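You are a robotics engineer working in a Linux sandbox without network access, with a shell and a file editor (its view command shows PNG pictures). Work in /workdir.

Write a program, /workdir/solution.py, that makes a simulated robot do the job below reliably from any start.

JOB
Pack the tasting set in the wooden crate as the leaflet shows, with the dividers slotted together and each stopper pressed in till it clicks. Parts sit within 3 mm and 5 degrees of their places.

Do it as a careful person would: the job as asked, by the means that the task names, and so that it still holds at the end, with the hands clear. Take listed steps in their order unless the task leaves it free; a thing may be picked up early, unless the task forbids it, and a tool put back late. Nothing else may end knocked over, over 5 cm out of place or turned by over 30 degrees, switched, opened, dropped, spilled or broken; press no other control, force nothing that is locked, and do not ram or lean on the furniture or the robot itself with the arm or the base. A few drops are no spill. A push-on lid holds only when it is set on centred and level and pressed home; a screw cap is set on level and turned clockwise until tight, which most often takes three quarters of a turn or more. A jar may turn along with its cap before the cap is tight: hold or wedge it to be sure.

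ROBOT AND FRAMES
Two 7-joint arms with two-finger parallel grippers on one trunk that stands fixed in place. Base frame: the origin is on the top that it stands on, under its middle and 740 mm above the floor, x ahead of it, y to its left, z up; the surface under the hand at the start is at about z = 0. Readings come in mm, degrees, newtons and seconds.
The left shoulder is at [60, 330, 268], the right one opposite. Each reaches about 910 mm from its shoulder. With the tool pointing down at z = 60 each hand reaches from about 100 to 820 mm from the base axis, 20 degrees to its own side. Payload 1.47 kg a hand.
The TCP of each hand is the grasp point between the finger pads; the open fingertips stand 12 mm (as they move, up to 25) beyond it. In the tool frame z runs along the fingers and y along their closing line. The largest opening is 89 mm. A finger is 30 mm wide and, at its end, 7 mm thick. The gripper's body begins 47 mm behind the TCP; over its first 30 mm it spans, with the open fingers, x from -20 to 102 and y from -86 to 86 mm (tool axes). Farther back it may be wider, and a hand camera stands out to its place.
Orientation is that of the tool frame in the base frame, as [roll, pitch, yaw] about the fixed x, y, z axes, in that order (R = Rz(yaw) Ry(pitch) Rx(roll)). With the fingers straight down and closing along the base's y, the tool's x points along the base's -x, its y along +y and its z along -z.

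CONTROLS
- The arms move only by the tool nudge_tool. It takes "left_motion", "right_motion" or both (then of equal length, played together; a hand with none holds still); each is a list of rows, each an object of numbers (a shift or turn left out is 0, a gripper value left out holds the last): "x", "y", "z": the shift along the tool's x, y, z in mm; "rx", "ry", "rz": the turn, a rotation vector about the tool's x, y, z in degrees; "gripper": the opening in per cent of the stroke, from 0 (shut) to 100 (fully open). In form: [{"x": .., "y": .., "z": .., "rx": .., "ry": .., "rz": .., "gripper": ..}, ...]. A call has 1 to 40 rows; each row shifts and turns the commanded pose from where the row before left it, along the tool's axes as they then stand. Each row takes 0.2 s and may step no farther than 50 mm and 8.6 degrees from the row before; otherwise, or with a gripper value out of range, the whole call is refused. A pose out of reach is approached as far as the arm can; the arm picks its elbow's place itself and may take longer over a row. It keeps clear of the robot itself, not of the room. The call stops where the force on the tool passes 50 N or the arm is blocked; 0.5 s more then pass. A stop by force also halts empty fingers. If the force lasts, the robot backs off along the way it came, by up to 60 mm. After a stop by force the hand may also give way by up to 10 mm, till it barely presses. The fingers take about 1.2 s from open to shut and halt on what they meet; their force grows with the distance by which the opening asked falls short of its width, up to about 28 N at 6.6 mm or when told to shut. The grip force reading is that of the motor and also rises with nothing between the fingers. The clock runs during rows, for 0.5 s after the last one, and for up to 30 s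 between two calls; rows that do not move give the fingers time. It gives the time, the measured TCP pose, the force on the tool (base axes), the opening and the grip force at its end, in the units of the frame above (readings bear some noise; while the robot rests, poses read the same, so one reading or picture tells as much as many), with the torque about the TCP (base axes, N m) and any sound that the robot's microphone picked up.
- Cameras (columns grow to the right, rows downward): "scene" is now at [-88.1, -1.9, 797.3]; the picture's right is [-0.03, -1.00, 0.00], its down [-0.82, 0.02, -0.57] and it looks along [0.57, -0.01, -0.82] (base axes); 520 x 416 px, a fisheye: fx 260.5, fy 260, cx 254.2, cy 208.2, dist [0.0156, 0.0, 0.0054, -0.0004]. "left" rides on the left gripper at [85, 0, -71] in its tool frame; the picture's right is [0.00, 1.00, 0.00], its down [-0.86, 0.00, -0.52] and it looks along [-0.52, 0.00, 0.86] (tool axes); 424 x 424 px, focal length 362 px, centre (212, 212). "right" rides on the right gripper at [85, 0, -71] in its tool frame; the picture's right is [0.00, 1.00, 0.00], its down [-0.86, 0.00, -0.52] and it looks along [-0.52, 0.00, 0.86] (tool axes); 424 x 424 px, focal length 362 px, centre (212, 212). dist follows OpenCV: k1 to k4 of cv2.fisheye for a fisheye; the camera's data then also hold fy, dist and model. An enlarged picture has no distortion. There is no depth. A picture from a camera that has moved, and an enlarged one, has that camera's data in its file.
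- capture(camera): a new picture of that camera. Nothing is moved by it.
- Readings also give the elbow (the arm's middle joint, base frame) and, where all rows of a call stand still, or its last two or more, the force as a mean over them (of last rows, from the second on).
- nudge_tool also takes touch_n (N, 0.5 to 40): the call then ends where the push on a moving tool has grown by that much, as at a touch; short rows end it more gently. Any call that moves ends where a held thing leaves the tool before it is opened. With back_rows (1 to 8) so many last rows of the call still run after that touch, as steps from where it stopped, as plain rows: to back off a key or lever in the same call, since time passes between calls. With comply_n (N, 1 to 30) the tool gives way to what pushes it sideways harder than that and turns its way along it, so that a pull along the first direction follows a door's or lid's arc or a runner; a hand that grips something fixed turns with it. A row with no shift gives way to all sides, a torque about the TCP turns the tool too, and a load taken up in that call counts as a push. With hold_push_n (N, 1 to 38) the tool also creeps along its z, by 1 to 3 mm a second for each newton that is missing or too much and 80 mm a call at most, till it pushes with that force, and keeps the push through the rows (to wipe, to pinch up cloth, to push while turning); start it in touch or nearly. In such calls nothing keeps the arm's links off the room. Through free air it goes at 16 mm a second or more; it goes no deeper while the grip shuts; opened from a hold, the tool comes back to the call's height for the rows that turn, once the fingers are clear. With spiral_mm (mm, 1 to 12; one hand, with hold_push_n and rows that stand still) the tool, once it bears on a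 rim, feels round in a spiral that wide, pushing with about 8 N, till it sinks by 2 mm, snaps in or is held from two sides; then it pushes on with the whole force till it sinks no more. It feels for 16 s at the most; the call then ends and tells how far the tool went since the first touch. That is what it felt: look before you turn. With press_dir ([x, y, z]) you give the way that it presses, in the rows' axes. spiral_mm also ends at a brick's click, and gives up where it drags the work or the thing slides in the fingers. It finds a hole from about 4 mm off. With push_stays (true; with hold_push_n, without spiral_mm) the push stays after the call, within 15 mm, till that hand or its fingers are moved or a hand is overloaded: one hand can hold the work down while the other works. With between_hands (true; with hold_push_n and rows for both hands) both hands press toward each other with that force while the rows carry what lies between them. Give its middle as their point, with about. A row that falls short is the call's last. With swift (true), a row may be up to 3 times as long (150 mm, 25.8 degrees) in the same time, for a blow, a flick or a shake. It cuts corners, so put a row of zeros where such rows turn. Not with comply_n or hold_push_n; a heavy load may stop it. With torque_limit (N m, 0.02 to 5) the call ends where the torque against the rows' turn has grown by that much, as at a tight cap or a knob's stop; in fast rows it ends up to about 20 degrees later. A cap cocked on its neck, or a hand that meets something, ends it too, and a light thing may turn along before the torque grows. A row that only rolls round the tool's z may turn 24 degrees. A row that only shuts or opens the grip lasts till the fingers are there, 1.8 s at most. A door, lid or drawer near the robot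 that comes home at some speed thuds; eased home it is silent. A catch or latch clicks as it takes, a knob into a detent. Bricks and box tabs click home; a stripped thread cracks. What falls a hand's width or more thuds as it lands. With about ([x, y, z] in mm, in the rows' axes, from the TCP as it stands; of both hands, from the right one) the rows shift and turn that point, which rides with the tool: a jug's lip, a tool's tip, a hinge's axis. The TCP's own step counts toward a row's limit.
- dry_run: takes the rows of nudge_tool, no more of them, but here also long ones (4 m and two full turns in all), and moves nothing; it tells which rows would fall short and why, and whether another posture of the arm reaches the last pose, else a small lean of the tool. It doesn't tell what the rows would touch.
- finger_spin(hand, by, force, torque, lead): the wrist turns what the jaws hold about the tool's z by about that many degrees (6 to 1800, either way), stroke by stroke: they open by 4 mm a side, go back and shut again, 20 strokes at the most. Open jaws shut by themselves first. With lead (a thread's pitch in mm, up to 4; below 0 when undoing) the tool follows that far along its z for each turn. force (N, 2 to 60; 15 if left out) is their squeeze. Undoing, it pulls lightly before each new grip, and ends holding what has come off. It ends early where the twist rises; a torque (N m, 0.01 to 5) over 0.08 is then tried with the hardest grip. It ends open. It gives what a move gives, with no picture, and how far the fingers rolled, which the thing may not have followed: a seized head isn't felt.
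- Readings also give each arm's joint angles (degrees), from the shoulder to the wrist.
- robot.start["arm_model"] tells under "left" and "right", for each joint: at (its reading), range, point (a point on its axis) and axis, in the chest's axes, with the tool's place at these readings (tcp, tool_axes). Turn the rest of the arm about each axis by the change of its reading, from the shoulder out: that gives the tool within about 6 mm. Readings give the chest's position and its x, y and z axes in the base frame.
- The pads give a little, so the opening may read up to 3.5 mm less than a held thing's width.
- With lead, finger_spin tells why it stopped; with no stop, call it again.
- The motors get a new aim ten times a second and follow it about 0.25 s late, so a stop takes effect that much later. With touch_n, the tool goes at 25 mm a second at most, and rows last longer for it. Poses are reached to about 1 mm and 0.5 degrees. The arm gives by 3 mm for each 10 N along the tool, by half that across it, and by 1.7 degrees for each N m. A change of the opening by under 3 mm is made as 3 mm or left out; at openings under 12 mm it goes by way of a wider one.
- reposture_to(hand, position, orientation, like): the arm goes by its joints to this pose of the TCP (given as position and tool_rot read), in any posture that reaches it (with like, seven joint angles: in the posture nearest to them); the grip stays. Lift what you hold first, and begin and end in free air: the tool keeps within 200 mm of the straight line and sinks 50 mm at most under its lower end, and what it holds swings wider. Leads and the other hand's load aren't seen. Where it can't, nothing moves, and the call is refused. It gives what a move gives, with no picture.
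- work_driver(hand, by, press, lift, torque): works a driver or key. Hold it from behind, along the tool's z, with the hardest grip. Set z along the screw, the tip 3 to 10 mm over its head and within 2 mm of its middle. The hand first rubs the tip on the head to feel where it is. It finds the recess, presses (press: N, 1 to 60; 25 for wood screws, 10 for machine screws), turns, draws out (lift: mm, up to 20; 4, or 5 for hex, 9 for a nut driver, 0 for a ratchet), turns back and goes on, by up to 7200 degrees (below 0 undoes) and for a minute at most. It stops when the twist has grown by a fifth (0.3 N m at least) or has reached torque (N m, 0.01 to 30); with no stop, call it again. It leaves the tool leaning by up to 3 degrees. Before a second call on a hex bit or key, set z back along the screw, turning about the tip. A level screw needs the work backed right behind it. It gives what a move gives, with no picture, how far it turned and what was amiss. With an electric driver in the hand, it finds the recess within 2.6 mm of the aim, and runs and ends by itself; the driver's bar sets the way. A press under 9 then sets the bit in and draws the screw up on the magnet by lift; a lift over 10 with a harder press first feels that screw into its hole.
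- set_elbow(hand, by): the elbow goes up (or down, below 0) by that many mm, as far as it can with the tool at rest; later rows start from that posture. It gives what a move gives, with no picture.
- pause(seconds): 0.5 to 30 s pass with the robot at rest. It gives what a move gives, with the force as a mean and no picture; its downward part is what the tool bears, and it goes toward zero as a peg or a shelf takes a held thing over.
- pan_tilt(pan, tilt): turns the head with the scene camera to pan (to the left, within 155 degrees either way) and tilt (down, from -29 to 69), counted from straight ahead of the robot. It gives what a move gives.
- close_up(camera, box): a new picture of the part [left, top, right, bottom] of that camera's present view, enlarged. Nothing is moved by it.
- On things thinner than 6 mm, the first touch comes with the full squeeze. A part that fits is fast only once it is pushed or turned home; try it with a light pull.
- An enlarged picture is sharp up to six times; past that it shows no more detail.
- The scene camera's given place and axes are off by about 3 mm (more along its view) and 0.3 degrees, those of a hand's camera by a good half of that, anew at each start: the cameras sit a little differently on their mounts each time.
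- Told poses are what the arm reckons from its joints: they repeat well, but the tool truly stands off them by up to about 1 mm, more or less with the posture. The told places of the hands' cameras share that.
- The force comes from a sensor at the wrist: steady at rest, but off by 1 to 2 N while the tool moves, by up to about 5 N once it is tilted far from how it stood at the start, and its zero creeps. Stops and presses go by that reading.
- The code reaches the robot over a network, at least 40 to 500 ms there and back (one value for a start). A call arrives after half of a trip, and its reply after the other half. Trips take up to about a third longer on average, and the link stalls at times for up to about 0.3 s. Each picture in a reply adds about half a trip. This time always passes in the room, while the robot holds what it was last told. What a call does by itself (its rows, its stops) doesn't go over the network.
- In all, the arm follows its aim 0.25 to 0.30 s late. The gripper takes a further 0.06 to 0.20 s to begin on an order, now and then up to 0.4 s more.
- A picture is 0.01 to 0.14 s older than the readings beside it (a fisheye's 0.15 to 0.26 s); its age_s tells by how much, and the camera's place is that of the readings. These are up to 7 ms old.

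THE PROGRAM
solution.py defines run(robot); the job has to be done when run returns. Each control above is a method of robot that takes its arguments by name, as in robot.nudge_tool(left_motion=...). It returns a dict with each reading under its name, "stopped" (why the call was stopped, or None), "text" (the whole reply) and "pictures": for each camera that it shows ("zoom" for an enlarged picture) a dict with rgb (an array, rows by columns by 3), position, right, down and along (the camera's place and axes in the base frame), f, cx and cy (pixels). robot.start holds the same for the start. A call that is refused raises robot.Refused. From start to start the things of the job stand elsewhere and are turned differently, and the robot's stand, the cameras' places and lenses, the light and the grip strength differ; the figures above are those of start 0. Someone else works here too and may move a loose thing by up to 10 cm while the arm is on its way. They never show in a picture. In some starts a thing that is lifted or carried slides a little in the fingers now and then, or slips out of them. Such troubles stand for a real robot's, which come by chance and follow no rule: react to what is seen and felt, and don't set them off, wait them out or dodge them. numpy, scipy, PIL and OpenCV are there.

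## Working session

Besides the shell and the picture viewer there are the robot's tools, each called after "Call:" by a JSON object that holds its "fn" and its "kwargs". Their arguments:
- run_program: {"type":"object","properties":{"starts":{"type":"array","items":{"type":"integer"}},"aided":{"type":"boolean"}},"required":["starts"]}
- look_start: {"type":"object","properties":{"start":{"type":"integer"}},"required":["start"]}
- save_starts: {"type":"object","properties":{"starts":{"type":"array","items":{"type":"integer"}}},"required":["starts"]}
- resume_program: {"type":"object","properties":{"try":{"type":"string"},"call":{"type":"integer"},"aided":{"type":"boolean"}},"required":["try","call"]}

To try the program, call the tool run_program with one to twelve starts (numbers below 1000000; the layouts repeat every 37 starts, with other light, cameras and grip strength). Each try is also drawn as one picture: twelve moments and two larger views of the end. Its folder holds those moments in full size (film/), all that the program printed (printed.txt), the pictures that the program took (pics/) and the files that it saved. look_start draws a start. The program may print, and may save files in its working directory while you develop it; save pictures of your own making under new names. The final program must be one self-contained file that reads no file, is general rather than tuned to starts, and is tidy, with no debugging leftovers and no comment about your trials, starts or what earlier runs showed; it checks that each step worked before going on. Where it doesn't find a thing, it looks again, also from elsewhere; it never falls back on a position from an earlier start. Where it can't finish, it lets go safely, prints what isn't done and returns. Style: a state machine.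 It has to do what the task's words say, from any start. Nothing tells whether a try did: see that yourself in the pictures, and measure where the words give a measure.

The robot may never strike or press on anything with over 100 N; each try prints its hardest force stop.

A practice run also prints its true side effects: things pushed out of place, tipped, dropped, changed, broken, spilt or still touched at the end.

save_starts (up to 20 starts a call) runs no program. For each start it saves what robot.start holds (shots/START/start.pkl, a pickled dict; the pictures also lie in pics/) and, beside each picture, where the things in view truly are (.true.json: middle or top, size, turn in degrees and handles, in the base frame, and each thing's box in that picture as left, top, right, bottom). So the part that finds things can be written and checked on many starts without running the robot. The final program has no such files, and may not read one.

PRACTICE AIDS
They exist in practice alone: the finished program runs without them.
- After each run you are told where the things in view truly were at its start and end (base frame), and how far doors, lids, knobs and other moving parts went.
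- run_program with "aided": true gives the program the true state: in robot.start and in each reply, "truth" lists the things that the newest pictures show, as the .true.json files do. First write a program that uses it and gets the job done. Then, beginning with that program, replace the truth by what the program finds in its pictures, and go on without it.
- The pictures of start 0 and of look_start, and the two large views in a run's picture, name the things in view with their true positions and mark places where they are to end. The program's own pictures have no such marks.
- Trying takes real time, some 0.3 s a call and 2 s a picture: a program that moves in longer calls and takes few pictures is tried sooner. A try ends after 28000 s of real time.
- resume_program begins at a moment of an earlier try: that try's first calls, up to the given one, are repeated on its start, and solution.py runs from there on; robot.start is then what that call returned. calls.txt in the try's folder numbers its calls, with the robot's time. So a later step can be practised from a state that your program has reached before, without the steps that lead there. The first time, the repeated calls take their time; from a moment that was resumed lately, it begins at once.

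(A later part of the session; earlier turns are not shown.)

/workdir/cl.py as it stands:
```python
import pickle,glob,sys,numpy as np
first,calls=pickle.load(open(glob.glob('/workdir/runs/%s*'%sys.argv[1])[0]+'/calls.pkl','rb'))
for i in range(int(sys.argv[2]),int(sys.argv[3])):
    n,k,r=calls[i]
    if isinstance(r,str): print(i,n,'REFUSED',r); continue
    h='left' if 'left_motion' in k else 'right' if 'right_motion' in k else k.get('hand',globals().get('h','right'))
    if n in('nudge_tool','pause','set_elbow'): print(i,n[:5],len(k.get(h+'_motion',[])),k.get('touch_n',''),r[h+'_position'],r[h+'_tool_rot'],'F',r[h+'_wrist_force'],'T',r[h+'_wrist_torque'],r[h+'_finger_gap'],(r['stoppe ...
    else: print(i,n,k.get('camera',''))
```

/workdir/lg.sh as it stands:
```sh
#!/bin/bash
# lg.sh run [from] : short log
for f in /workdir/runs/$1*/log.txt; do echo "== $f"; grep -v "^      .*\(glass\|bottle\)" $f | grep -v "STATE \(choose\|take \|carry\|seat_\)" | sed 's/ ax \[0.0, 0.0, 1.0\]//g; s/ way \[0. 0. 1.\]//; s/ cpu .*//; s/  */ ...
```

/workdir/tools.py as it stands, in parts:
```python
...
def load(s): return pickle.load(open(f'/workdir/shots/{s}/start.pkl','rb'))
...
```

```bash
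cd /workdir && cat src/e_solids.py devtail.py replay.py exp.py
```

```text
# ---------------------------------------------------------------- glasses, bottles and stoppers

class Shape:
    """A solid of revolution. Heights count from its middle; its outline runs from the foot to the top."""

    def __init__(self, name, outline, rings, spacing, stances, cork=0.0):
        self.name, self.stances = name, stances      # the middle's height and the axis's rise as it may rest
        outline = np.array(outline, float)
        self.half = outline[-1, 0] / 2
        self.outline = outline - [self.half, 0]
        self.radius, self.coloured_from = outline[:, 1].max(), cork - self.half - 0.1
        closed = np.vstack([(-self.half, 0), self.outline, (self.half, 0)])
        faces = unit(np.diff(closed, axis=0) * [1, -1])[:, ::-1]     # outward normals, as (axial, radial)
        bands = [(a + (b - a) * (i + 0.5) / n, face, dist(a, b) / n) for a, b, face in zip(closed, closed[1:], faces)
                 for n in [max(1, round(dist(a, b) / spacing))] for i in range(n)]
        skin = [(*self.ring(h, r, angle), *self.ring(*face, angle), 2 * math.pi * r * width / count)
                for k, ((h, r), face, width) in enumerate(bands) for count in [max(3, round(6.3 * r / spacing))]
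                for angle in 2 * math.pi * (np.arange(count) + k / 2) / count]
        self.skin = np.array(skin)                   # point, normal, area
        self.coloured = self.skin[:, 2] > self.coloured_from
        self.flanks = np.array([(a + (b - a) * t).tolist() + [*face, dist(a, b) / n]
                                for a, b, face in zip(closed, closed[1:], faces) if face[1] > 0.5
                                for n in [max(1, round(2 * dist(a, b) / spacing))] for t in (np.arange(n) + 0.5) / n])
        self.corners = [(*closed[i], faces[i - 1], faces[i], weight) for i, weight in rings]

    @staticmethod
    def ring(height, radius, angle):
        return radius * math.cos(angle), radius * math.sin(angle), height

    def radius_at(self, height):
        return np.interp(height, *self.outline.T)

    def distance(self, height, radius):
        """Roughly how far points lie outside it."""
        side = radius - self.radius_at(height)
        for h, r in self.outline:
            side = np.minimum(side, np.hypot(radius - r, height - h))
        end = np.abs(height) - self.half
        return np.hypot(side.clip(0), end.clip(0)) + np.maximum(side, end).clip(None, 0)


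UP = math.pi / 2
CORK_LENGTH = 13.0
GOOD_FIT = 0.38      # the edge score of a solid that is surely there
SEEN_FIT = 0.25      # and of one that is seen where it was expected
GLASS = Shape("glass", [(0, 18), (60, 22)], [(1, 0.6), (2, 1.5)], 10, [(30, UP), (20, rad(3.8)), (30, -UP)])
BOTTLE = Shape("bottle", [(0, 22), (56, 22), (65, 18.5), (75, 10), (90, 10), (90.5, 11.5), (95, 11.5)],
               [(1, 0.7), (7, 2.0)], 11, [(47.5, UP), (22, 0.0)])
STOPPER = Shape("stopper", [(0, 7), (CORK_LENGTH, 7), (CORK_LENGTH + 0.01, 12), (24, 12)], [(3, 1.0), (4, 1.5)], 4,
                [(12, UP), (12, 0.0), (11, rad(21)), (12, -UP)], CORK_LENGTH)


def frames(axes):
    """Rotation matrices whose z axes are these."""
    x = unit(np.cross(axes, [0.61, 0.79, 0.03]))
    return np.stack([x, np.cross(axes, x), axes], -1)


@dataclass(eq=False)
class Solid:
    shape: Shape
    colour: str
    p: np.ndarray        # its middle
    axis: np.ndarray     # from its foot to its top
    fit: float = 0.0     # how well it lay on the edges in the pictures

    def __str__(self):
        return self.shape.name if self.shape is STOPPER else f"{self.colour} {self.shape.name}"

    def moved(self, pose):
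        return replace(self, p=pose.out(self.p), axis=pose.R @ self.axis)

    def along(self, height):
        return self.p + np.multiply.outer(height, self.axis)

    def skin(self):
        return Pose(self.p, frames(self.axis)).out(self.shape.skin[:, :3])

    def frames(self, reference):
        """The frames in which it looks the same; the first has its y axis level, or along the reference."""
        side = unit(np.cross(Z, self.axis)) if abs(self.axis[2]) < 0.9 else unit(reference - (reference @ self.axis) * self.axis)
        return np.column_stack([np.cross(side, self.axis), side, self.axis]) @ about_z(np.radians(np.arange(0, 360, 15)))

    def distance(self, points):
        height = (points - self.p) @ self.axis
        return self.shape.distance(height, np.linalg.norm(points - self.along(height), axis=-1))

    @property
    def tilt(self):
        return math.acos(np.clip(self.axis[2], -1, 1))

    @property
    def lowest(self):
        h, r = self.shape.outline.T
        return float((self.p[2] + h * self.axis[2] - r * math.sin(self.tilt)).min())

    def silhouette(self, view, grow=0.0):
        """Its outline's filling, as a picture."""
        image = np.zeros(view.free.shape, np.uint8)
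        frame, around = Pose(self.p, frames(self.axis)), heading(np.linspace(0, 2 * math.pi, 20))
        rings = [view.project(frame.out((r + grow) * around + h * (1 + grow / self.shape.half) * Z))
                 for h, r in self.shape.outline]
        if view.pose.into(self.p)[2] > 50:
            for pair in zip(rings, rings[1:]):
                cv2.fillConvexPoly(image, cv2.convexHull(np.vstack(pair).clip(-3000, 3000).astype(np.int32)), 1)
        return image > 0


def facing_skin(view, shape, p, axes):
    """For a batch of poses: pixels of the skin, and how much of the silhouette each one stands for."""
    R = frames(axes)
    towards = unit(view.pose.p - p)[:, None] @ R
    areas = shape.skin[:, 6] * dot(shape.skin[:, 3:6], towards).clip(0)
    for step in (3, 8, 14) if shape is STOPPER else ():
        x, y, z = np.moveaxis(shape.skin[:, :3] + step * towards, -1, 0)
        areas *= (np.abs(z) > shape.half) | (np.hypot(x, y) > shape.radius_at(z) - 0.1)
    return view.project(shape.skin[:, :3] @ R.swapaxes(-1, -2) + p[:, None]), areas


def outline_edges(eye, shape, p, axes):
    """For a batch of poses: points, outward normals and lengths of the edges that show from the eye."""
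    offset = eye - p
    height = dot(offset, axes)[:, None]
    near = unit(offset - height * axes + 1e-6)
    away = dot(offset, near)[:, None]
    side = np.cross(axes, near)

    def place(h, radial, cos, sin):
        return h[..., None] * axes[:, None] + radial[..., None] * (cos[..., None] * near[:, None] + sin[..., None] * side[:, None])
    parts = []
    h, r, axial, radial, length = shape.flanks.T
    cos = (r - (height - h) * axial / radial) / np.maximum(away, 1e-6)
    length = length * ramp(np.abs(cos), 1, 0.8) * (away / np.hypot(away, height)) ** (4 if shape is GLASS else 2)
    length = length * (h > shape.coloured_from)
    cos = cos.clip(-1, 1)
    for sin in (np.sqrt(1 - cos ** 2), -np.sqrt(1 - cos ** 2)):
        parts.append((place(h, r, cos, sin), place(axial, radial, cos, sin), length))
    angle = np.linspace(0, 2 * math.pi, 24, endpoint=False)[None]
    cos, sin = np.cos(angle), np.sin(angle)
    for h, r, below, above, weight in shape.corners:
        front = [ramp((axial * (height - h) + radial * (away * cos - r)) / np.hypot(away, height), -0.05, 0.05)
                 for axial, radial in (below, above)]
        point = place(np.array(h), np.array(r), cos, sin)
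        normal = unit(np.cross(place(np.array(0.0), np.array(1.0), -sin, cos), offset[:, None] - point))
        normal *= np.sign(dot(normal, place(*np.array(below + above), cos, sin)))[..., None]
        parts.append((point, normal, weight * r * 0.26 * np.abs(front[0] - front[1])))
        if shape is GLASS and h > 0:
            outward = normal * np.sign(dot(normal, place(np.array(0.0), np.array(1.0), cos, sin)))[..., None]
            steep = ramp(height / np.hypot(away, height), 0.75, 0.95)
            parts.append((point, outward, weight * r * 0.26 * front[0] * front[1] * steep))
    points, normals, lengths = (np.concatenate(part, 1) for part in zip(*parts))
    return points + p[:, None], normals, lengths


def edge_score(views, solid, p, axes, mm, floor):
    """How well outlines at these poses lie, above the floor, on edges of the solid's colour; close views count most."""
    total = weight = 1e-6
    for view in views:
        points, normals, lengths = outline_edges(view.pose.p, solid.shape, p, axes)
        blur, reach = reach_for(view, solid.p, mm)
        lengths = lengths * (points[..., 2] > floor) / max(view.pixel_size(solid.p), 0.3)
        total = total + (lengths * soft(view.steps(view.tint(solid.colour, blur), points, normals, reach), 0.15)).sum(1)
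        weight = weight + lengths[0] @ (0.2 + 0.8 * view.sees(points[0]))
    return total / weight


def area_score(views, images, shape, p, axes):
    """The sum of the images (a channel for colour, one for cork) over the silhouettes, in square mm."""
    total = 0
    for view, image in zip(views, images):
        pixels, areas = facing_skin(view, shape, p, axes)
        values = view.read(image, pixels)
        values = np.where(shape.coloured, values[..., 0], values[..., 1])
        clear = 1 if shape is STOPPER else 1.5 * areas / shape.skin[:, 6]      # glass seen at a slant shows no colour
        total = total + (areas * np.where(values < 0, clear * values, values)).sum(1)
    return total


def showing(view, solid):
    """The part of its silhouette that is in view, and the part of that which has its colour."""
    pixels, areas = facing_skin(view, solid.shape, solid.p[None], solid.axis[None])
    areas = areas * solid.shape.coloured
    seen = areas * view.read(view.free, pixels)
    return seen.sum() / areas.sum(), (seen * view.read(view.mask(solid.colour), pixels)).sum() / max(seen.sum(), 1e-6)


def fit_solid(views, solid, shift, swing, sizes=(2.0, 0.7), floor=-10.0):
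    """Fit a solid to its edges. It may shift by about each row of shift and swing by about each row of swing."""
    views = [view for view in views if showing(view, solid)[0] > 0.25]
    shift, swing = np.reshape(shift, (-1, 3)), np.reshape(swing, (-1, 3))

    def poses(rows):
        return solid.p + rows[:, :len(shift)] @ shift, turn(rows[:, len(shift):] @ swing) @ solid.axis
    row, value = np.zeros(len(shift) + len(swing)), 0.0
    for k, mm in enumerate(sizes if views else ()):
        row, value = maximise(lambda rows: edge_score(views, solid, *poses(rows), mm, floor) - 0.004 * (rows ** 2).sum(1),
                              row, np.full(len(row), 0.4 ** k), 4 + len(row) // 2, 20 + 8 * len(row))
    p, axis = poses(row[None])
    return replace(solid, p=p[0], axis=axis[0]), value


def settle(views, solid, ground, spread=3.0):
    """Fit a solid that rests on something. One that stands is set squarely on the ground, unless it plainly leans."""
    square, square_value = None, -1.0
    if abs(solid.axis[2]) > math.cos(rad(7)):
        square, _ = fit_solid(views, solid, spread * np.eye(3)[:2], [], (2.0,))
        square = replace(square, p=np.append(square.p[:2], ground(square.p[None])[0] + solid.shape.half),
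                         axis=np.sign(solid.axis[2]) * Z)
        square, square_value = fit_solid(views, square, 1.5 * np.eye(3)[:2], [], (1.2, 0.7))
        feet = square.p + 0.8 * solid.shape.radius * heading(np.arange(8) * math.pi / 4)
        if np.ptp(ground(feet)) < 1 and square_value > GOOD_FIT:
            return square, square_value
    free, value = fit_solid(views, solid, spread * np.diag([1, 1, 0.7]), rad(7) * frames(solid.axis).T[:2])
    return (square, square_value) if square_value > 0.87 * value else (free, value)


def track(views, solid, ground):
    """Fit a solid that rests as before, but may have shifted and turned a little."""
    floor = RIM if ground(solid.p[None])[0] == FLOOR and solid.shape is not STOPPER else -10.0
    swing = [rad(6) * Z] if abs(solid.axis[2]) < 0.99 else []
    return fit_solid(views, solid, 3 * np.eye(3)[:2], swing, (3.0, 1.5, 0.7), floor)


def resting(rows, stance, ground):
    """Middles and axes for rows of x, y and yaw."""
    height, rise = stance
    return (np.column_stack([rows[:, :2], ground(rows, rise == UP) + height]),
            math.cos(rise) * heading(rows[:, 2]) + math.sin(rise) * Z)


class Finder:
    """Finds solids one by one, each time the one that explains most of the coloured pixels still left."""

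    def __init__(self, views, ground, region):
        self.views, self.ground, self.region = views, ground, region
        self.left = [view.free.copy() for view in views]
        self.known = []

    def explain(self, solid, margin=1.5):
        self.known.append(solid)
        for view, left in zip(self.views, self.left):
            left[solid.silhouette(view, margin)] = 0

    def evidence(self, colour):
        images = []
        for view, left in zip(self.views, self.left):
            own = view.mask(colour)
            other = sum(view.mask(name) for name in COLOURS if name != colour) + 0.6 * view.mask("yellow")
            other = other.clip(0, 1) * (colour in COLOURS)
            cork = (view.mask("cork") - 0.35) * (1 - own) - own if colour == "brown" else own
            images.append(left[..., None] * np.dstack([own - 0.7 * (1 - own) * (1 - other), cork]))
        return images

    def seeds(self, images, shape):
        """The places where most views agree on the colour."""
        step = shape.radius / 4
        low, high = self.region
        grid = np.stack(np.meshgrid(np.arange(low[0], high[0], step), np.arange(low[1], high[1], step), [0.0]), -1)[:, :, 0]
        grid[..., 2] = self.ground(grid.reshape(-1, 3)).reshape(grid.shape[:2]) + shape.radius + 2
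        doubt = 0.15 if shape is STOPPER else 0.7
        votes = sum(view.at(image, grid)[..., 0].clip(-doubt) for view, image in zip(self.views, images))
        votes = cv2.GaussianBlur(votes, (0, 0), 2)
        peaks = (votes == cv2.dilate(votes, np.ones((9, 9)))) & (votes > 0.1)
        return grid[peaks][np.argsort(-votes[peaks])]

    def guesses(self, views, images, shape, colour, seed):
        """The best pose of each stance near a seed, with its score."""
        found = []
        for stance in shape.stances:
            def score(rows):
                return area_score(views, images, shape, *resting(rows, stance, self.ground))
            lying = abs(stance[1]) < UP
            starts = np.array([(*seed[:2], yaw) for yaw in np.arange(16 if lying else 1) * math.pi / 8])
            start = starts[score(starts).argmax()]
            for flip in (0, math.pi) if lying else (0,):
                row, value = maximise(score, start + [0, 0, flip], [0.3 * shape.half] * 2 + [0.25], 5, 30)
                p, axis = resting(row[None], stance, self.ground)
                if all(other.distance(p)[0] > 0.5 * shape.radius for other in self.known):
                    found.append((value, Solid(shape, colour, p[0], axis[0])))
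        return found

    def next(self, shapes, colour):
        """The best solid of these shapes and this colour, if there is one."""
        evidence = self.evidence(colour)
        for seed in self.seeds(evidence, shapes[0])[:4]:
            near = seed + 30 * heading(np.arange(4) * UP)
            chosen = [i for i, view in enumerate(self.views) if view.sees(near).any() or view.sees(seed[None]).any()]
            views, images = [self.views[i] for i in chosen], [evidence[i] for i in chosen]
            options = [option for shape in shapes for option in self.guesses(views, images, shape, colour, seed)]
            options.sort(key=lambda option: -option[0])
            top, fits = options[0][0] if options else 0.0, []
            for area, guess in options[:4]:
                if area > 0.6 * max(top, guess.shape.radius ** 2):
                    solid, solid.fit = settle(views, guess, self.ground)
                    area = area_score(views, images, solid.shape, solid.p[None], solid.axis[None])[0]
                    doubt = (solid.shape is GLASS) * (0.25 if solid.axis[2] < -0.5 else 0.1)    # it fits inside a bottle
                    fits.append((solid.fit + area / top - doubt, solid))
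            if fits:
                return max(fits, key=lambda fit: fit[0])[1]
        return None
import pickle, time, traceback
np.set_printoptions(precision=1,suppress=True,linewidth=200)
class Rec:
    def __init__(s,robot):
        s.r=robot; s.start=robot.start; s.Refused=robot.Refused; s.calls=[]; s.truth=None; s.clock=0; s.f=open('log.txt','w'); s.wall=0
        s.first=s.strip(robot.start,True)
    def strip(s,r,keep=False):
        r=dict(r)
        if r.get('pictures') and not keep: r['pictures']={k:{a:b for a,b in v.items() if a!='rgb'} for k,v in r['pictures'].items()}
        return r
    def log(s,*a): print('%d/%.0f'%(len(s.calls),s.clock),*a,file=s.f,flush=True)
    def __getattr__(s,name):
        def call(**kw):
            try: r=getattr(s.r,name)(**kw)
            except s.Refused as e:
                s.calls.append((name,kw,str(e))); s.log('REFUSED',name,e); raise
            s.calls.append((name,kw,s.strip(r))); s.clock=r.get('clock',s.clock)
            if r.get('truth'): s.truth=r['truth']
            if name=='dry_run' and 'every row is in reach' not in r['text']: s.log('  DRY',r['text'][:300].replace('\n',' '))
            if name=='reposture_to': s.log('  REPOSTURE',kw['hand'])
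            if 'heard' in r.get('text',''): s.log('  ',[l for l in r['text'].split('\n') if 'heard' in l])
            return r
        return call
def instrument(rec,job):
    G=globals()
    def near(x):
        name=str(x).replace('glass','shot glass')
        p=x.p+(22.5*Z if isinstance(x,Divider) else 0)
        c=[t for t in rec.truth or [] if t['name']==name]
        if not c: return ''
        t=min(c,key=lambda t:dist(t['centre'],p)); return 'err %s tilt %s'%(p-t['centre'],t.get('tilt'))
    def d(x): return '%s %s'%(x,x.p)+(' yaw %.1f'%np.degrees(x.pose.yaw) if isinstance(x,Divider) else ' ax %s'%np.round(x.axis,2).tolist())
    def hook(owner,name,after):
        f=owner[name] if isinstance(owner,dict) else getattr(owner,name); f=getattr(f,'orig',f)
        def g(*a,**k):
            r=f(*a,**k); after(r,*a,**k); return r
        g.__name__=name; g.orig=f
        if isinstance(owner,dict): owner[name]=g
        else: setattr(owner,name,g)
    def state(name):
        f=getattr(job,name)
        def g():
            rec.log('STATE',name,'cpu %.0f'%time.process_time())
            if OPT.get('stop')==name: return None
            if name=='recover' and job.troubles>OPT.get('most',4): return None
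            try: return f()
            except Trouble as e: rec.log('TROUBLE',name,e); raise
        g.__name__=name; setattr(job,name,g)
    for n in 'begin survey take_stock find_rack choose take carry seat_divider seat_solid seat_stopper set_down set_again tamp_divider press_stopper review recover'.split():
        if hasattr(job,n): state(n)
    import sys
    caller=lambda: sys._getframe(3).f_code.co_name
    hook(G,'fit_crate',lambda r,*a,**k: rec.log('  crate',caller(),r[0].p[:2],'%.1f q%.2f'%(np.degrees(r[0].yaw),r[1]),[np.array(t['centre'][:2]) for t in rec.truth or [] if 'crate' in t['name']]))
    hook(G,'find_mat',lambda r,*a,**k: rec.log('  mat',r[0].p[:2],'q%.2f'%r[1]))
    hook(G,'fit_divider',lambda r,*a,**k: caller() in ('find_again','sight_grasp') and rec.log('  div',d(r[0]),'q%.2f'%r[1],near(r[0])))
    hook(G,'find_dividers',lambda r,*a,**k: rec.log('  rack',[d(x) for x in r]))
    hook(G,'fit_solid',lambda r,v,x,*a,**k: caller() not in ('settle',) and sys._getframe(3).f_code.co_name!='take_stock' and rec.log('  fit',caller(),d(r[0]),'moved',r[0].p-x.p,'%.0fdeg q%.2f'%(np.degrees(math.acos(min(1,r[0].axis@x.axis))),r[1]),near(r[0])))
    hook(job,'identify',lambda r,v,sure,*a: rec.log('  identify',len(v),'views; unseen',[(s.name,c) for s,c in job.world.unseen()],*['\n      %s q%.2f %s'%(d(x),x.fit,near(x)) for x in job.world.loose if x not in sure]))
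    def plan(p,hands,thing,stages):
        rec.log('  plan',d(thing),p and '%s b%.0f w%.0f c%.0f/%.0f/%.0f lean %.0f/%.0f way %s to %s'%(p.hand,0 if isinstance(thing,Divider) else np.degrees(math.atan2(p.grasp.thing.axis[0],-p.grasp.thing.axis[2])),p.grasp.width,p.grasp.cost,p.pick.cost,p.put.cost,*[np.degrees(np.arccos(-x.pose.R[2,2].clip(-1,1))) for x in (p.pick,p.put)],p.pick.way,d(p.put.target)))
    hook(job.planner,'best_plan',plan)
    hook(job.planner,'route',lambda r,h,g,*a: r is None and rec.log('  NO ROUTE',job.arms.tool(h).p,g.p))
    def trav(r,pose,q=None,*a,**k):
        h=job.hand; q=posture(h,pose.p,pose.R)[0] if q is None else q; e=np.degrees(job.arms.joints(h)-q)
        if not r: rec.log('  NO WAY',pose.p)
        elif dist(forward(h,q)[2][3],job.arms.readings[h+'_elbow'])>70 or abs(e[6])>60: rec.log('  drift',h,e.round(),np.degrees(q).round())
    hook(job,'try_travel',trav)
    hook(job,'lower',lambda r,*a,**k: rec.log('  lower %.1f'%r,'xy',(job.arms.tool(job.hand).p-a[0].pose.p)[:2],'F',job.arms.readings[job.hand+'_wrist_force']))
    hook(job.arms,'grip',lambda r,h,g: g==0 and rec.log('  gap',job.arms.gap(h)))
    hook(job,'sight_packed',lambda r,v,p: rec.log('  offset',p,(job.world.packed[p].p-p.p)[:2]))
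def run(robot):
    rec=Rec(robot); job=Job(rec); instrument(rec,job)
    try: job.run()
    except Exception: traceback.print_exc(); rec.log(traceback.format_exc())
    finally:
        if not OPT.get('replay'): pickle.dump((rec.first,rec.calls),open('calls.pkl','wb'))
        print('calls',len(rec.calls),'clock',rec.clock,'cpu %.0f'%time.process_time())
"replay(run, upto): runs the present src against a recorded try; stops (raising Stop) at call number upto or where the calls diverge"
import sys,os,glob,pickle; sys.path.insert(0,'/workdir')
exec(open('/workdir/dev.py').read())
OPT=dict(replay=1); exec(open('/workdir/devtail.py').read())
class Stop(BaseException): pass
class Fake:
    class Refused(Exception): pass
    def __init__(s,run,upto=None):
        s.dir=glob.glob('/workdir/runs/%s*'%run)[0]; s.start,s.calls=pickle.load(open(s.dir+'/calls.pkl','rb')); s.i=0; s.upto=upto
        s.files=sorted((f for f in glob.glob(s.dir+'/pics/*.png') if not os.path.basename(f).startswith('000')),key=lambda f:int(os.path.basename(f).split('_')[0]))
        s.pic={}; k=0
        for i,(n,kw,r) in enumerate(s.calls):
            if isinstance(r,dict) and r.get('pictures'):
                for c in r['pictures']:
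                    if k<len(s.files): s.pic[i,c]=s.files[k]
                    k+=1
    def reply(s,i):
        r=dict(s.calls[i][2])
        if r.get('pictures'): r['pictures']={c:dict(v,rgb=np.array(Image.open(s.pic[i,c]).convert('RGB'))) for c,v in r['pictures'].items()}
        return r
    def __getattr__(s,name):
        def call(**kw):
            if s.i==s.upto or s.i>=len(s.calls): raise Stop('end')
            n,k,r=s.calls[s.i]
            if n!=name: raise Stop('diverged at %d: %s was %s'%(s.i,name,n))
            s.i+=1
            if isinstance(r,str): raise s.Refused(r)
            return s.reply(s.i-1)
        return call
def replay(run,upto=None):
    os.chdir('/workdir/tmp'); fake=Fake(run,upto); rec=Rec(fake); job=Job(rec); instrument(rec,job)
    try: job.run()
    except Stop as e: print('stopped:',e,fake.i)
    os.chdir('/workdir'); return job,fake
"exp.py file: solution.py = src + that file"
import sys,glob
s=''.join(open(f).read().rstrip('\n')+'\n' for f in sorted(glob.glob('/workdir/src/*.py')))
open('/workdir/solution.py','w').write(s+'\n'+open(sys.argv[1]).read())
```

```bash
cd /workdir && ./lg.sh 020 | grep -v "^ *$" | sed -n 20,110p; ls runs/020*/ | head; cat runs/020*/printed.txt | tail -20
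```

```text
 stopper [97.5 1.6 12. ] q0.53 
114/176 STATE find_rack
121/198 REPOSTURE right
139/235 rack ['short divider [314.4 388.5 9. ] yaw -89.9', 'short divider [274.6 388.5 9. ] yaw -90.1', 'short divider [234.9 388.8 9. ] yaw -90.1', 'long divider [354.3 397. 9. ] yaw -90.1'
139/235 plan long divider [354.3 397. 9. ] yaw -90.1 left b0 w3 c0/11/4 lean 0/0 to long divider [343. 129.8 43. ] yaw -90.2
148/245 div long divider [354.5 396.9 9. ] yaw -89.9 q0.45 err [-0.5 -1.1 -0.5] tilt 0
156/256 gap 2.7
168/271 drift left [-39. -5. 38. -1. 18. 2. -15.] [ 35. -19. 0. 148. 0. 51. 125.]
171/271 crate sight_crate [314.7 129.8] -90.1 q0.63 [array([315., 130.])]
171/271 crate sight_crate [314.1 131.7] -90.0 q0.57 [array([315., 130.])]
181/287 lower -0.3 xy [0.1 0. ] F [-0.7, 0.3, 1.0]
187/295 STATE tamp_divider
188/297 gap 0.0
198/310 lower -0.3 xy [ 1.1 -0.6] F [-0.5, 0.1, 1.4]
203/316 plan long divider [394.4 397.4 9. ] yaw -90.1 left b0 w3 c0/7/1 lean 0/0 to long divider [286.1 130.3 43. ] yaw -90.1
212/323 div long divider [394.6 397.4 9. ] yaw -89.9 q0.39 err [-0.4 -0.6 -0.5] tilt 0
217/332 gap 2.7
233/348 crate sight_crate [314.6 129.9] -90.1 q0.63 [array([315., 130.])]
233/348 crate sight_crate [314.3 131.8] -90.3 q0.53 [array([315., 130.])]
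243/364 lower 0.5 xy [0.7 0.3] F [-0.5, -0.1, 2.2]
249/372 STATE tamp_divider
250/373 gap 0.0
256/382 lower 0.1 xy [ 0.9 -0.1] F [-0.3, -0.2, 1.4]
260/387 plan short divider [314.4 388.5 9. ] yaw -89.9 left b0 w3 c0/12/4 lean 0/0 to short divider [314.5 130.4 43. ] yaw -0.1
269/395 div short divider [314.6 388.8 9. ] yaw -90.0 q0.46 err [-0.4 -1.2 -0.5] tilt 0
277/406 gap 2.7
291/420 crate sight_crate [315. 130.] -90.1 q0.67 [array([315., 130.])]
291/420 crate sight_crate [315.5 130.5] -90.1 q0.47 [array([315., 130.])]
297/428 lower 40.8 xy [-0.3 0.2] F [-0.3, -0.3, 0.6]
308/437 crate sight_crate [314.9 129.9] -90.0 q0.67 [array([315., 130.])]
308/437 crate sight_crate [315.4 130.5] -90.1 q0.48 [array([315., 130.])]
311/442 lower 39.6 xy [-0.4 -0.7] F [-0.5, -0.2, 0.5]
325/454 crate sight_crate [315.3 130. ] -90.1 q0.67 [array([315., 130.])]
325/454 crate sight_crate [315.7 130.6] -90.0 q0.46 [array([315., 130.])]
331/462 lower 38.6 xy [-0.5 -0.9] F [-0.2, -0.2, 0.5]
334/466 TROUBLE seat_divider the short divider doesn't go in
334/466 STATE recover
341/477 STATE set_down
348/487 lower 1.8 xy [ 0.6 -0. ] F [-0.7, -0.2, 1.1]
352/492 STATE survey
359/504 REPOSTURE left
361/504 crate find_crate [314.7 129.9] -90.1 q0.69 [array([315., 130.])]
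361/504 mat [305.3 130. ] q0.26
403/563 drift right [ 20. -2. -12. -0. -12. 0. 12.] [-21. -49. -1. 141. 4. 76. -22.]
404/563 crate survey [315. 130.1] -90.1 q0.61 [array([315., 130.])]
404/563 STATE take_stock
404/563 identify 8 views; unseen []
404/563 STATE find_rack
412/579 REPOSTURE right
430/615 rack ['short divider [315.2 390. 9. ] yaw -90.3', 'short divider [274.8 388.5 9. ] yaw -90.0', 'short divider [235.1 388.8 9. ] yaw -90.1']
430/615 plan short divider [315.2 390. 9. ] yaw -90.3 left b0 w3 c0/15/4 lean 0/0 to short divider [315. 130.1 43. ] yaw -0.1
439/625 div short divider [314.9 390. 9. ] yaw -90.2 q0.45 err [-0.1 -1. -0.5] tilt 0
447/636 gap 2.7
462/651 crate sight_crate [315.3 130.1] -90.0 q0.67 [array([315., 130.])]
462/651 crate sight_crate [315.8 130.7] -90.1 q0.46 [array([315., 130.])]
468/659 lower 41.2 xy [-0.6 0.5] F [-0.1, -0.1, 0.2]
482/671 crate sight_crate [315.6 129.9] -90.1 q0.67 [array([316., 130.])]
482/671 crate sight_crate [316.3 130.7] -90.1 q0.46 [array([316., 130.])]
488/680 lower 41.1 xy [-0.2 -0.4] F [-2.0, 0.2, 0.8]
502/692 crate sight_crate [315.8 129.8] -90.1 q0.67 [array([316., 130.])]
502/692 crate sight_crate [316.8 130.7] -90.1 q0.46 [array([316., 130.])]
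506/698 lower 40.8 xy [-0.8 0.3] F [-0.3, 0.2, 0.2]
509/702 TROUBLE seat_divider the short divider doesn't go in
509/702 STATE recover
516/711 STATE set_down
524/722 lower 0.6 xy [0.5 1.1] F [-0.3, -0.2, 0.7]
530/730 STATE survey
536/740 REPOSTURE left
538/740 crate find_crate [315.5 129.9] -90.1 q0.69 [array([316., 130.])]
538/740 mat [305.2 129.9] q0.26
543/754 drift right [-19. -1. 11. -0. 9. 0. -11.] [-48. -49. 1. 137. -4. 87. 43.]
569/787 drift right [-30. -4. 18. -0. 16. 1. -18.] [ 49. -44. 2. 136. -6. 82. 51.]
576/794 drift right [ 26. -3. -16. -1. -16. 1. 17.] [-21. -49. -1. 141. 4. 76. -22.]
577/794 crate survey [315.6 130.1] -90.2 q0.60 [array([316., 130.])]
577/794 STATE take_stock
577/794 identify 8 views; unseen []
577/794 STATE find_rack
585/811 REPOSTURE right
603/847 rack ['short divider [315. 391.2 9. ] yaw -90.2', 'short divider [274.5 388.5 9. ] yaw -90.0', 'short divider [234.8 388.9 9. ] yaw -90.1']
603/847 plan short divider [315. 391.2 9. ] yaw -90.2 left b0 w3 c0/15/4 lean 0/0 to short divider [315.6 130.1 43. ] yaw -0.2
612/857 div short divider [314.8 391.1 9. ] yaw -90.2 q0.45 err [-1.2 -1.9 -0.5] tilt 0
619/868 gap 2.7
634/882 crate sight_crate [315.9 129.8] -90.1 q0.67 [array([316., 130.])]
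634/882 crate sight_crate [316.3 130.1] -90.2 q0.46 [array([316., 130.])]
640/891 lower 42.7 xy [ 0.5 -0.9] F [-0.3, 0.4, 0.1]
654/903 crate sight_crate [315.8 129.8] -90.1 q0.67 [array([316., 130.])]
654/903 crate sight_crate [316.5 130.7] -90.1 q0.47 [array([316., 130.])]
660/912 lower 40.9 xy [-0.2 0.4] F [-0.6, 0.3, 0.2]
674/923 crate sight_crate [315.9 129.8] -90.1 q0.67 [array([316., 130.])]
674/923 crate sight_crate [316.6 130.6] -90.1 q0.45 [array([316., 130.])]
677/929 lower 38.9 xy [-1.1 0.4] F [0.0, 0.4, -0.1]
calls.pkl
calls.txt
film
film.png
log.txt
pics
printed.txt
solution.py
Trouble in state seat_divider: the short divider doesn't go in
Trouble in state seat_divider: the short divider doesn't go in
Trouble in state seat_divider: the short divider doesn't go in
Not done: short divider not seated, short divider not seated, short divider not seated, orange bottle not packed, green bottle not packed, blue bottle not packed, orange glass not packed, orange glass not packed, orange glass not packed, green glass not packed, green glass not packed, green glass not packed, blue glass not packed, blue glass not packed, blue glass not packed, stopper of the orange bottle not clicked in, stopper of the green bottle not clicked in, stopper of the blue bottle not clicked in
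calls 703 clock 965.9 cpu 34
```

```bash
cd /workdir && python3 cl.py 020 255 330
```

```text
255 nudge 2  [286.9, 130.3, 84.1] [-180.0, 0.0, 89.9] F [-0.3, -0.2, 1.4] T [0.06, -0.03, 0.01] 0.0  
256 nudge 5  [285.8, 130.4, 153.5] [-180.0, 0.0, 89.9] F [0.0, -0.1, 0.5] T [0.02, 0.0, 0.0] 0.0  
257 nudge 2  [286.8, 130.5, 154.4] [-180.0, 0.0, 89.9] F [-0.2, -0.4, 0.4] T [0.06, -0.03, 0.0] 0.0  
258 nudge 2  [285.6, 130.5, 154.2] [-180.0, 0.0, 89.9] F [0.0, -0.1, 0.3] T [0.02, 0.0, 0.01] 0.0  
259 pause 0  [285.6, 130.4, 154.3] [-180.0, 0.0, 89.9] F [0.0, -0.1, 0.5] T [0.01, 0.0, 0.01] 0.0  
260 dry_run 
261 nudge 15  [314.9, 388.4, 127.8] [179.9, -0.2, 89.8] F [0.0, 0.0, 0.4] T [-0.01, 0.01, 0.0] 21.9  
262 nudge 2  [314.7, 388.3, 126.6] [179.9, -0.2, 90.3] F [-0.2, -0.2, 0.5] T [0.02, -0.02, 0.0] 21.9  
263 nudge 2  [314.1, 388.4, 127.7] [179.9, 0.3, 90.3] F [-0.4, -0.2, 0.5] T [0.04, -0.06, -0.01] 21.9  
264 nudge 2  [314.2, 388.2, 127.7] [-179.6, -0.2, 89.8] F [-0.4, -0.3, 0.6] T [0.05, -0.07, -0.01] 21.9  
265 pause 0  [314.2, 388.3, 127.7] [-179.6, -0.2, 89.8] F [-0.3, -0.2, 0.6] T [0.04, -0.04, -0.01] 21.9  
266 dry_run 
267 capture left
268 close_up scene
269 nudge 2  [314.9, 389.3, 126.4] [179.9, 0.3, 89.8] F [-0.1, -0.1, 1.0] T [0.02, -0.02, 0.0] 21.9  
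270 nudge 2  [314.8, 388.2, 127.5] [179.9, -0.2, 90.3] F [0.0, -0.1, 0.7] T [0.02, 0.01, 0.0] 21.9  
271 nudge 2  [313.9, 389.6, 127.3] [179.9, -0.2, 90.3] F [-0.1, -0.4, 0.6] T [0.06, 0.0, -0.01] 21.9  
272 nudge 9 5.0 [315.0, 388.5, 56.6] [-180.0, 0.3, 89.8] F [-0.3, 0.1, 0.8] T [-0.01, -0.03, 0.0] 21.9  
273 nudge 2 5.0 [314.7, 388.4, 57.5] [-180.0, 0.3, 89.8] F [-0.4, 0.0, 0.5] T [0.01, -0.04, 0.0] 21.9  
274 nudge 2 5.0 [315.1, 389.3, 57.4] [179.9, -0.4, 90.3] F [-0.1, -0.2, 0.7] T [0.03, 0.0, 0.0] 21.9  
275 nudge 2 5.0 [314.3, 388.5, 56.5] [-179.6, 0.1, 89.8] F [-0.2, 0.2, 0.8] T [-0.04, -0.01, 0.01] 21.9  
276 nudge 3  [314.3, 388.5, 56.5] [-179.6, 0.1, 89.8] F [-0.2, 0.0, 0.7] T [-0.01, -0.02, 0.0] 2.7  
277 nudge 5  [314.3, 389.2, 128.0] [179.9, -0.1, 90.3] F [0.1, -0.5, 0.2] T [0.07, 0.03, -0.01] 2.7  
278 nudge 2  [314.1, 388.0, 126.9] [179.9, -0.1, 89.8] F [-0.1, -0.2, 0.2] T [0.01, 0.01, 0.0] 2.7  
279 nudge 2  [315.3, 389.0, 126.8] [179.9, -0.1, 89.8] F [-0.4, 0.4, 0.6] T [-0.06, -0.04, -0.01] 2.7  
280 nudge 2  [314.2, 389.2, 128.0] [179.9, 0.4, 90.3] F [-0.3, 0.0, 0.4] T [0.0, -0.04, -0.01] 2.7  
281 pause 0  [314.2, 389.2, 127.9] [179.9, 0.4, 90.3] F [-0.3, -0.1, 0.3] T [0.02, -0.03, -0.01] 2.7  
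282 capture left
283 dry_run 
284 nudge 17  [314.7, 129.5, 160.7] [-180.0, 0.4, -0.1] F [-0.5, -0.2, 0.6] T [0.03, -0.06, -0.01] 2.7  
285 nudge 2  [314.6, 130.9, 160.2] [-180.0, -0.1, 0.0] F [-0.2, -0.2, 0.8] T [0.03, -0.02, 0.0] 2.7  
286 nudge 2  [314.6, 130.5, 161.6] [-180.0, -0.1, 0.0] F [-0.1, -0.4, 0.6] T [0.06, 0.0, -0.01] 2.7  
287 pause 0  [314.6, 130.6, 161.5] [-180.0, -0.1, 0.0] F [-0.2, -0.4, 0.6] T [0.05, -0.02, 0.0] 2.7  
288 dry_run 
289 capture left
290 close_up scene
291 nudge 2  [314.5, 129.7, 161.3] [-180.0, -0.1, -0.1] F [-0.3, -0.3, 0.6] T [0.04, -0.02, -0.02] 2.7  
292 nudge 2  [315.5, 130.6, 161.4] [-180.0, -0.1, 0.0] F [-0.5, 0.0, 0.8] T [0.01, -0.06, 0.0] 2.7  
293 nudge 2  [315.4, 129.5, 160.9] [-180.0, 0.4, -0.5] F [-0.4, -0.1, 0.5] T [0.03, -0.05, -0.01] 2.7  
294 nudge 8 8.0 [314.5, 130.3, 103.6] [-179.9, 0.1, 0.0] F [-0.3, -0.3, 0.9] T [0.04, -0.04, 0.0] 2.7 stopped in row 7 (left hand): the force on the tool changed by as much 
295 pause 0  [314.8, 130.3, 104.0] [-179.9, 0.0, 0.0] F [-0.4, -0.4, 0.9] T [0.06, -0.04, 0.0] 2.7  
296 nudge 2  [314.8, 130.3, 104.0] [-179.9, 0.0, 0.0] F [-0.3, -0.3, 0.6] T [0.04, -0.03, -0.01] 2.7  
297 nudge 5  [315.3, 130.8, 161.2] [-180.0, 0.0, 0.0] F [-0.3, -0.3, 0.5] T [0.04, -0.03, -0.01] 2.7  
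298 nudge 2  [315.3, 129.6, 161.0] [-179.9, 0.0, -0.1] F [-0.3, -0.2, 0.5] T [0.03, -0.04, -0.01] 2.7  
299 nudge 2  [315.3, 129.7, 161.1] [-179.9, 0.0, 0.0] F [-0.2, -0.2, 0.7] T [0.04, -0.01, -0.01] 2.7  
300 pause 0  [315.3, 129.7, 161.1] [-179.9, 0.0, 0.0] F [-0.3, -0.2, 0.7] T [0.04, -0.04, 0.0] 2.7  
301 dry_run 
302 nudge 5  [314.4, 130.5, 161.6] [-179.9, 0.0, 0.0] F [-0.3, 0.1, 0.3] T [-0.03, -0.03, 0.0] 2.7  
303 nudge 2  [315.5, 130.2, 161.2] [-179.9, 0.0, 0.0] F [-0.5, -0.1, 0.2] T [0.01, -0.04, -0.01] 2.7  
304 pause 0  [315.4, 130.2, 161.2] [-179.9, 0.0, 0.0] F [-0.4, -0.2, 0.2] T [0.03, -0.04, 0.0] 2.7  
305 dry_run 
306 capture left
307 close_up scene
308 nudge 8 8.0 [314.1, 129.7, 102.3] [179.7, -0.2, 0.1] F [-0.4, 0.1, 0.2] T [-0.01, -0.04, -0.01] 2.7 stopped in row 8 (left hand): the force on the tool changed by as much 
309 pause 0  [314.6, 129.3, 102.8] [179.7, -0.3, 0.1] F [-0.5, -0.3, 0.5] T [0.05, -0.06, -0.02] 2.7  
310 nudge 2  [314.6, 129.3, 102.8] [179.7, -0.3, 0.1] F [-0.5, -0.2, 0.5] T [0.03, -0.05, -0.02] 2.7  
311 nudge 5  [314.8, 130.5, 161.0] [-179.9, 0.0, -0.4] F [-0.2, -0.2, 0.5] T [0.03, -0.01, 0.0] 2.7  
312 nudge 2  [314.9, 129.6, 160.9] [179.6, 0.1, 0.1] F [-0.3, -0.3, 0.3] T [0.04, -0.04, 0.0] 2.7  
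313 nudge 2  [315.0, 130.5, 161.8] [-179.9, 0.0, 0.1] F [-0.3, -0.5, 0.8] T [0.07, -0.03, -0.01] 2.7  
314 nudge 2  [315.0, 129.7, 160.9] [-179.9, 0.0, 0.1] F [0.1, -0.1, 0.4] T [0.02, 0.03, 0.0] 2.7  
315 pause 0  [315.0, 129.7, 160.9] [-179.9, 0.0, 0.1] F [0.2, -0.2, 0.6] T [0.03, 0.03, 0.0] 2.7  
316 dry_run 
317 nudge 5  [315.2, 130.8, 161.0] [-179.9, 0.0, -0.4] F [0.0, -0.2, 0.6] T [0.02, 0.01, 0.0] 2.7  
318 nudge 2  [314.9, 129.5, 161.7] [-179.9, 0.0, 0.1] F [-0.4, 0.0, 0.4] T [0.0, -0.05, 0.0] 2.7  
319 nudge 2  [315.2, 129.5, 160.9] [-179.9, 0.0, 0.1] F [-0.3, 0.0, 0.3] T [0.0, -0.03, -0.01] 2.7  
320 nudge 2  [314.9, 130.7, 160.6] [179.6, 0.0, -0.4] F [-0.4, -0.2, 0.5] T [0.02, -0.05, 0.0] 2.7  
321 pause 0  [315.0, 130.6, 160.6] [179.6, 0.0, -0.4] F [-0.4, -0.3, 0.5] T [0.04, -0.05, -0.01] 2.7  
322 dry_run 
323 capture left
324 close_up scene
325 nudge 2  [315.1, 129.6, 161.6] [-179.9, 0.0, 0.1] F [-0.4, -0.1, 0.7] T [0.0, -0.04, 0.0] 2.7  
326 nudge 2  [316.0, 130.4, 161.6] [-179.9, 0.0, 0.1] F [0.0, -0.3, 0.6] T [0.04, 0.0, 0.0] 2.7  
327 nudge 2  [314.8, 130.5, 161.4] [-179.9, 0.0, 0.1] F [-0.1, -0.1, 0.7] T [0.02, 0.0, 0.0] 2.7  
328 nudge 8 8.0 [314.7, 129.4, 101.5] [179.7, -0.2, -0.4] F [-0.5, 0.0, 0.4] T [0.0, -0.03, 0.0] 2.7 stopped in row 8 (left hand): the force on the tool changed by as much 
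329 pause 0  [314.9, 129.2, 101.8] [179.6, -0.2, -0.4] F [-0.3, -0.1, 0.6] T [0.01, -0.04, -0.01] 2.7  
```

```bash
cd /workdir && cat > tmp/q.py <<'E'
import pickle,glob,sys,numpy as np
from scipy.spatial.transform import Rotation as Ro
np.set_printoptions(precision=2,suppress=True,linewidth=200)
first,calls=pickle.load(open(glob.glob('/workdir/runs/020*')[0]+'/calls.pkl','rb'))
last=first;n_=0
for i,(n,k,r) in enumerate(calls):
    if isinstance(r,str): continue
    if n=='nudge_tool' and 255<i<330:
        h='left' if 'left_motion' in k else 'right'
        rows=k[h+'_motion']
        if len(rows)==2 and rows[0].get('x') is not None:
            R0=Ro.from_euler('xyz',last[h+'_tool_rot'],degrees=True);R1=Ro.from_euler('xyz',r[h+'_tool_rot'],degrees=True)
            d=R0.inv().apply(np.subtract(r[h+'_position'],last[h+'_position']))
            print(i,np.array([rows[0][a] for a in 'x y z rx ry rz'.split()]),'->',d,np.degrees((R0.inv()*R1).as_rotvec()))
    if 'left_position' in r: last=r
E
python3 tmp/q.py
```

```text
257 [ 0.05  0.23 -0.48 -0.    0.    0.02] -> [ 0.1  1.  -0.9] [0. 0. 0.]
258 [-0.05 -0.77  0.42 -0.    0.    0.02] -> [-0.  -1.2  0.2] [0. 0. 0.]
262 [ 0.13 -0.46  0.6   0.1  -0.2  -0.28] -> [-0.1 -0.2  1.2] [ 0.   0.  -0.5]
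263 [ 0.24 -0.26 -0.6   0.1  -0.2   0.22] -> [ 0.11 -0.6  -1.1 ] [ 0.  -0.5 -0. ]
264 [0.13 0.34 0.5  0.1  0.3  0.22] -> [-0.2  0.1  0. ] [0.5 0.5 0.5]
269 [ 0.51  0.4   0.5  -0.4  -0.2  -0.22] -> [1.   0.71 1.3 ] [-0.5 -0.5  0. ]
270 [-0.49 -0.3  -0.8   0.1   0.3  -0.22] -> [-1.11 -0.09 -1.09] [-0.   0.5 -0.5]
271 [ 0.61 -0.2   0.3   0.1  -0.2   0.28] -> [ 1.4  -0.89  0.2 ] [0. 0. 0.]
273 [ 0.31 -0.41 -0.6  -0.    0.3  -0.22] -> [-0.11 -0.3  -0.9 ] [0. 0. 0.]
274 [ 0.42 -0.11  0.3  -0.    0.3  -0.22] -> [0.9 0.4 0.1] [-0.1  0.7 -0.5]
275 [-0.48 -0.51  0.2   0.1  -0.4   0.28] -> [-0.8  -0.81  0.89] [ 0.5 -0.5  0.5]
278 [-0.39  0.29  0.8   0.1  -0.1   0.28] -> [-1.2  -0.21  1.1 ] [-0.  -0.   0.5]
279 [ 0.82  0.49 -0.3   0.1  -0.1  -0.22] -> [1.  1.2 0.1] [0. 0. 0.]
280 [-0.19 -0.7  -0.4   0.1  -0.1  -0.22] -> [ 0.2 -1.1 -1.2] [-0.  -0.5 -0.5]
285 [-0.17 -0.89 -0.5   0.    0.4   0.02] -> [-0.1 -1.4  0.5] [-0.   0.5 -0.1]
286 [-0.07  0.51 -1.   -0.   -0.1   0.12] -> [ 0.   0.4 -1.4] [0. 0. 0.]
291 [ 0.51  0.45  0.3  -0.   -0.1   0.05] -> [-0.1  0.9  0.2] [-0.  -0.   0.1]
292 [ 0.61 -0.45  0.1   0.   -0.1  -0.05] -> [ 1.  -0.9 -0.1] [ 0.   0.  -0.1]
293 [-0.39  0.45  0.2  -0.   -0.1   0.05] -> [-0.1  1.1  0.5] [ 0.  -0.5  0.5]
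296 [0. 0. 0. 0. 0. 0.] -> [0. 0. 0.] [0. 0. 0.]
298 [-0.19  0.65  0.   -0.    0.    0.05] -> [0.  1.2 0.2] [0.1 0.  0.1]
299 [-0.19 -0.55 -0.2  -0.1  -0.   -0.05] -> [-0.  -0.1 -0.1] [ 0.  -0.  -0.1]
303 [ 0.71  0.35  0.4  -0.1   0.    0.05] -> [1.1 0.3 0.4] [0. 0. 0.]
310 [0. 0. 0. 0. 0. 0.] -> [0. 0. 0.] [0. 0. 0.]
312 [ 0.23  0.47 -0.2  -0.1  -0.   -0.35] -> [0.11 0.9  0.1 ] [-0.5 -0.1 -0.5]
313 [ 0.13 -0.43 -0.3   0.4   0.1   0.15] -> [ 0.1  -0.89 -0.91] [0.5 0.1 0. ]
314 [ 0.03  0.47  0.6  -0.1   0.    0.15] -> [-0.   0.8  0.9] [0. 0. 0.]
318 [-0.17  0.77 -0.2  -0.1  -0.   -0.35] -> [-0.29  1.3  -0.7 ] [ 0.  -0.  -0.5]
319 [ 0.13 -0.53  0.5  -0.1   0.    0.15] -> [0.3 0.  0.8] [0. 0. 0.]
320 [-0.17 -0.53 -0.3  -0.1   0.    0.15] -> [-0.3 -1.2  0.3] [-0.5 -0.   0.5]
325 [ 0.37  0.46 -0.6   0.4   0.   -0.35] -> [ 0.11  1.01 -0.99] [ 0.5  0.  -0.5]
326 [ 0.26 -0.54  0.4  -0.1   0.    0.15] -> [ 0.9 -0.8  0. ] [0. 0. 0.]
327 [-0.64  0.26  0.4  -0.1   0.    0.15] -> [-1.2 -0.1  0.2] [0. 0. 0.]
```

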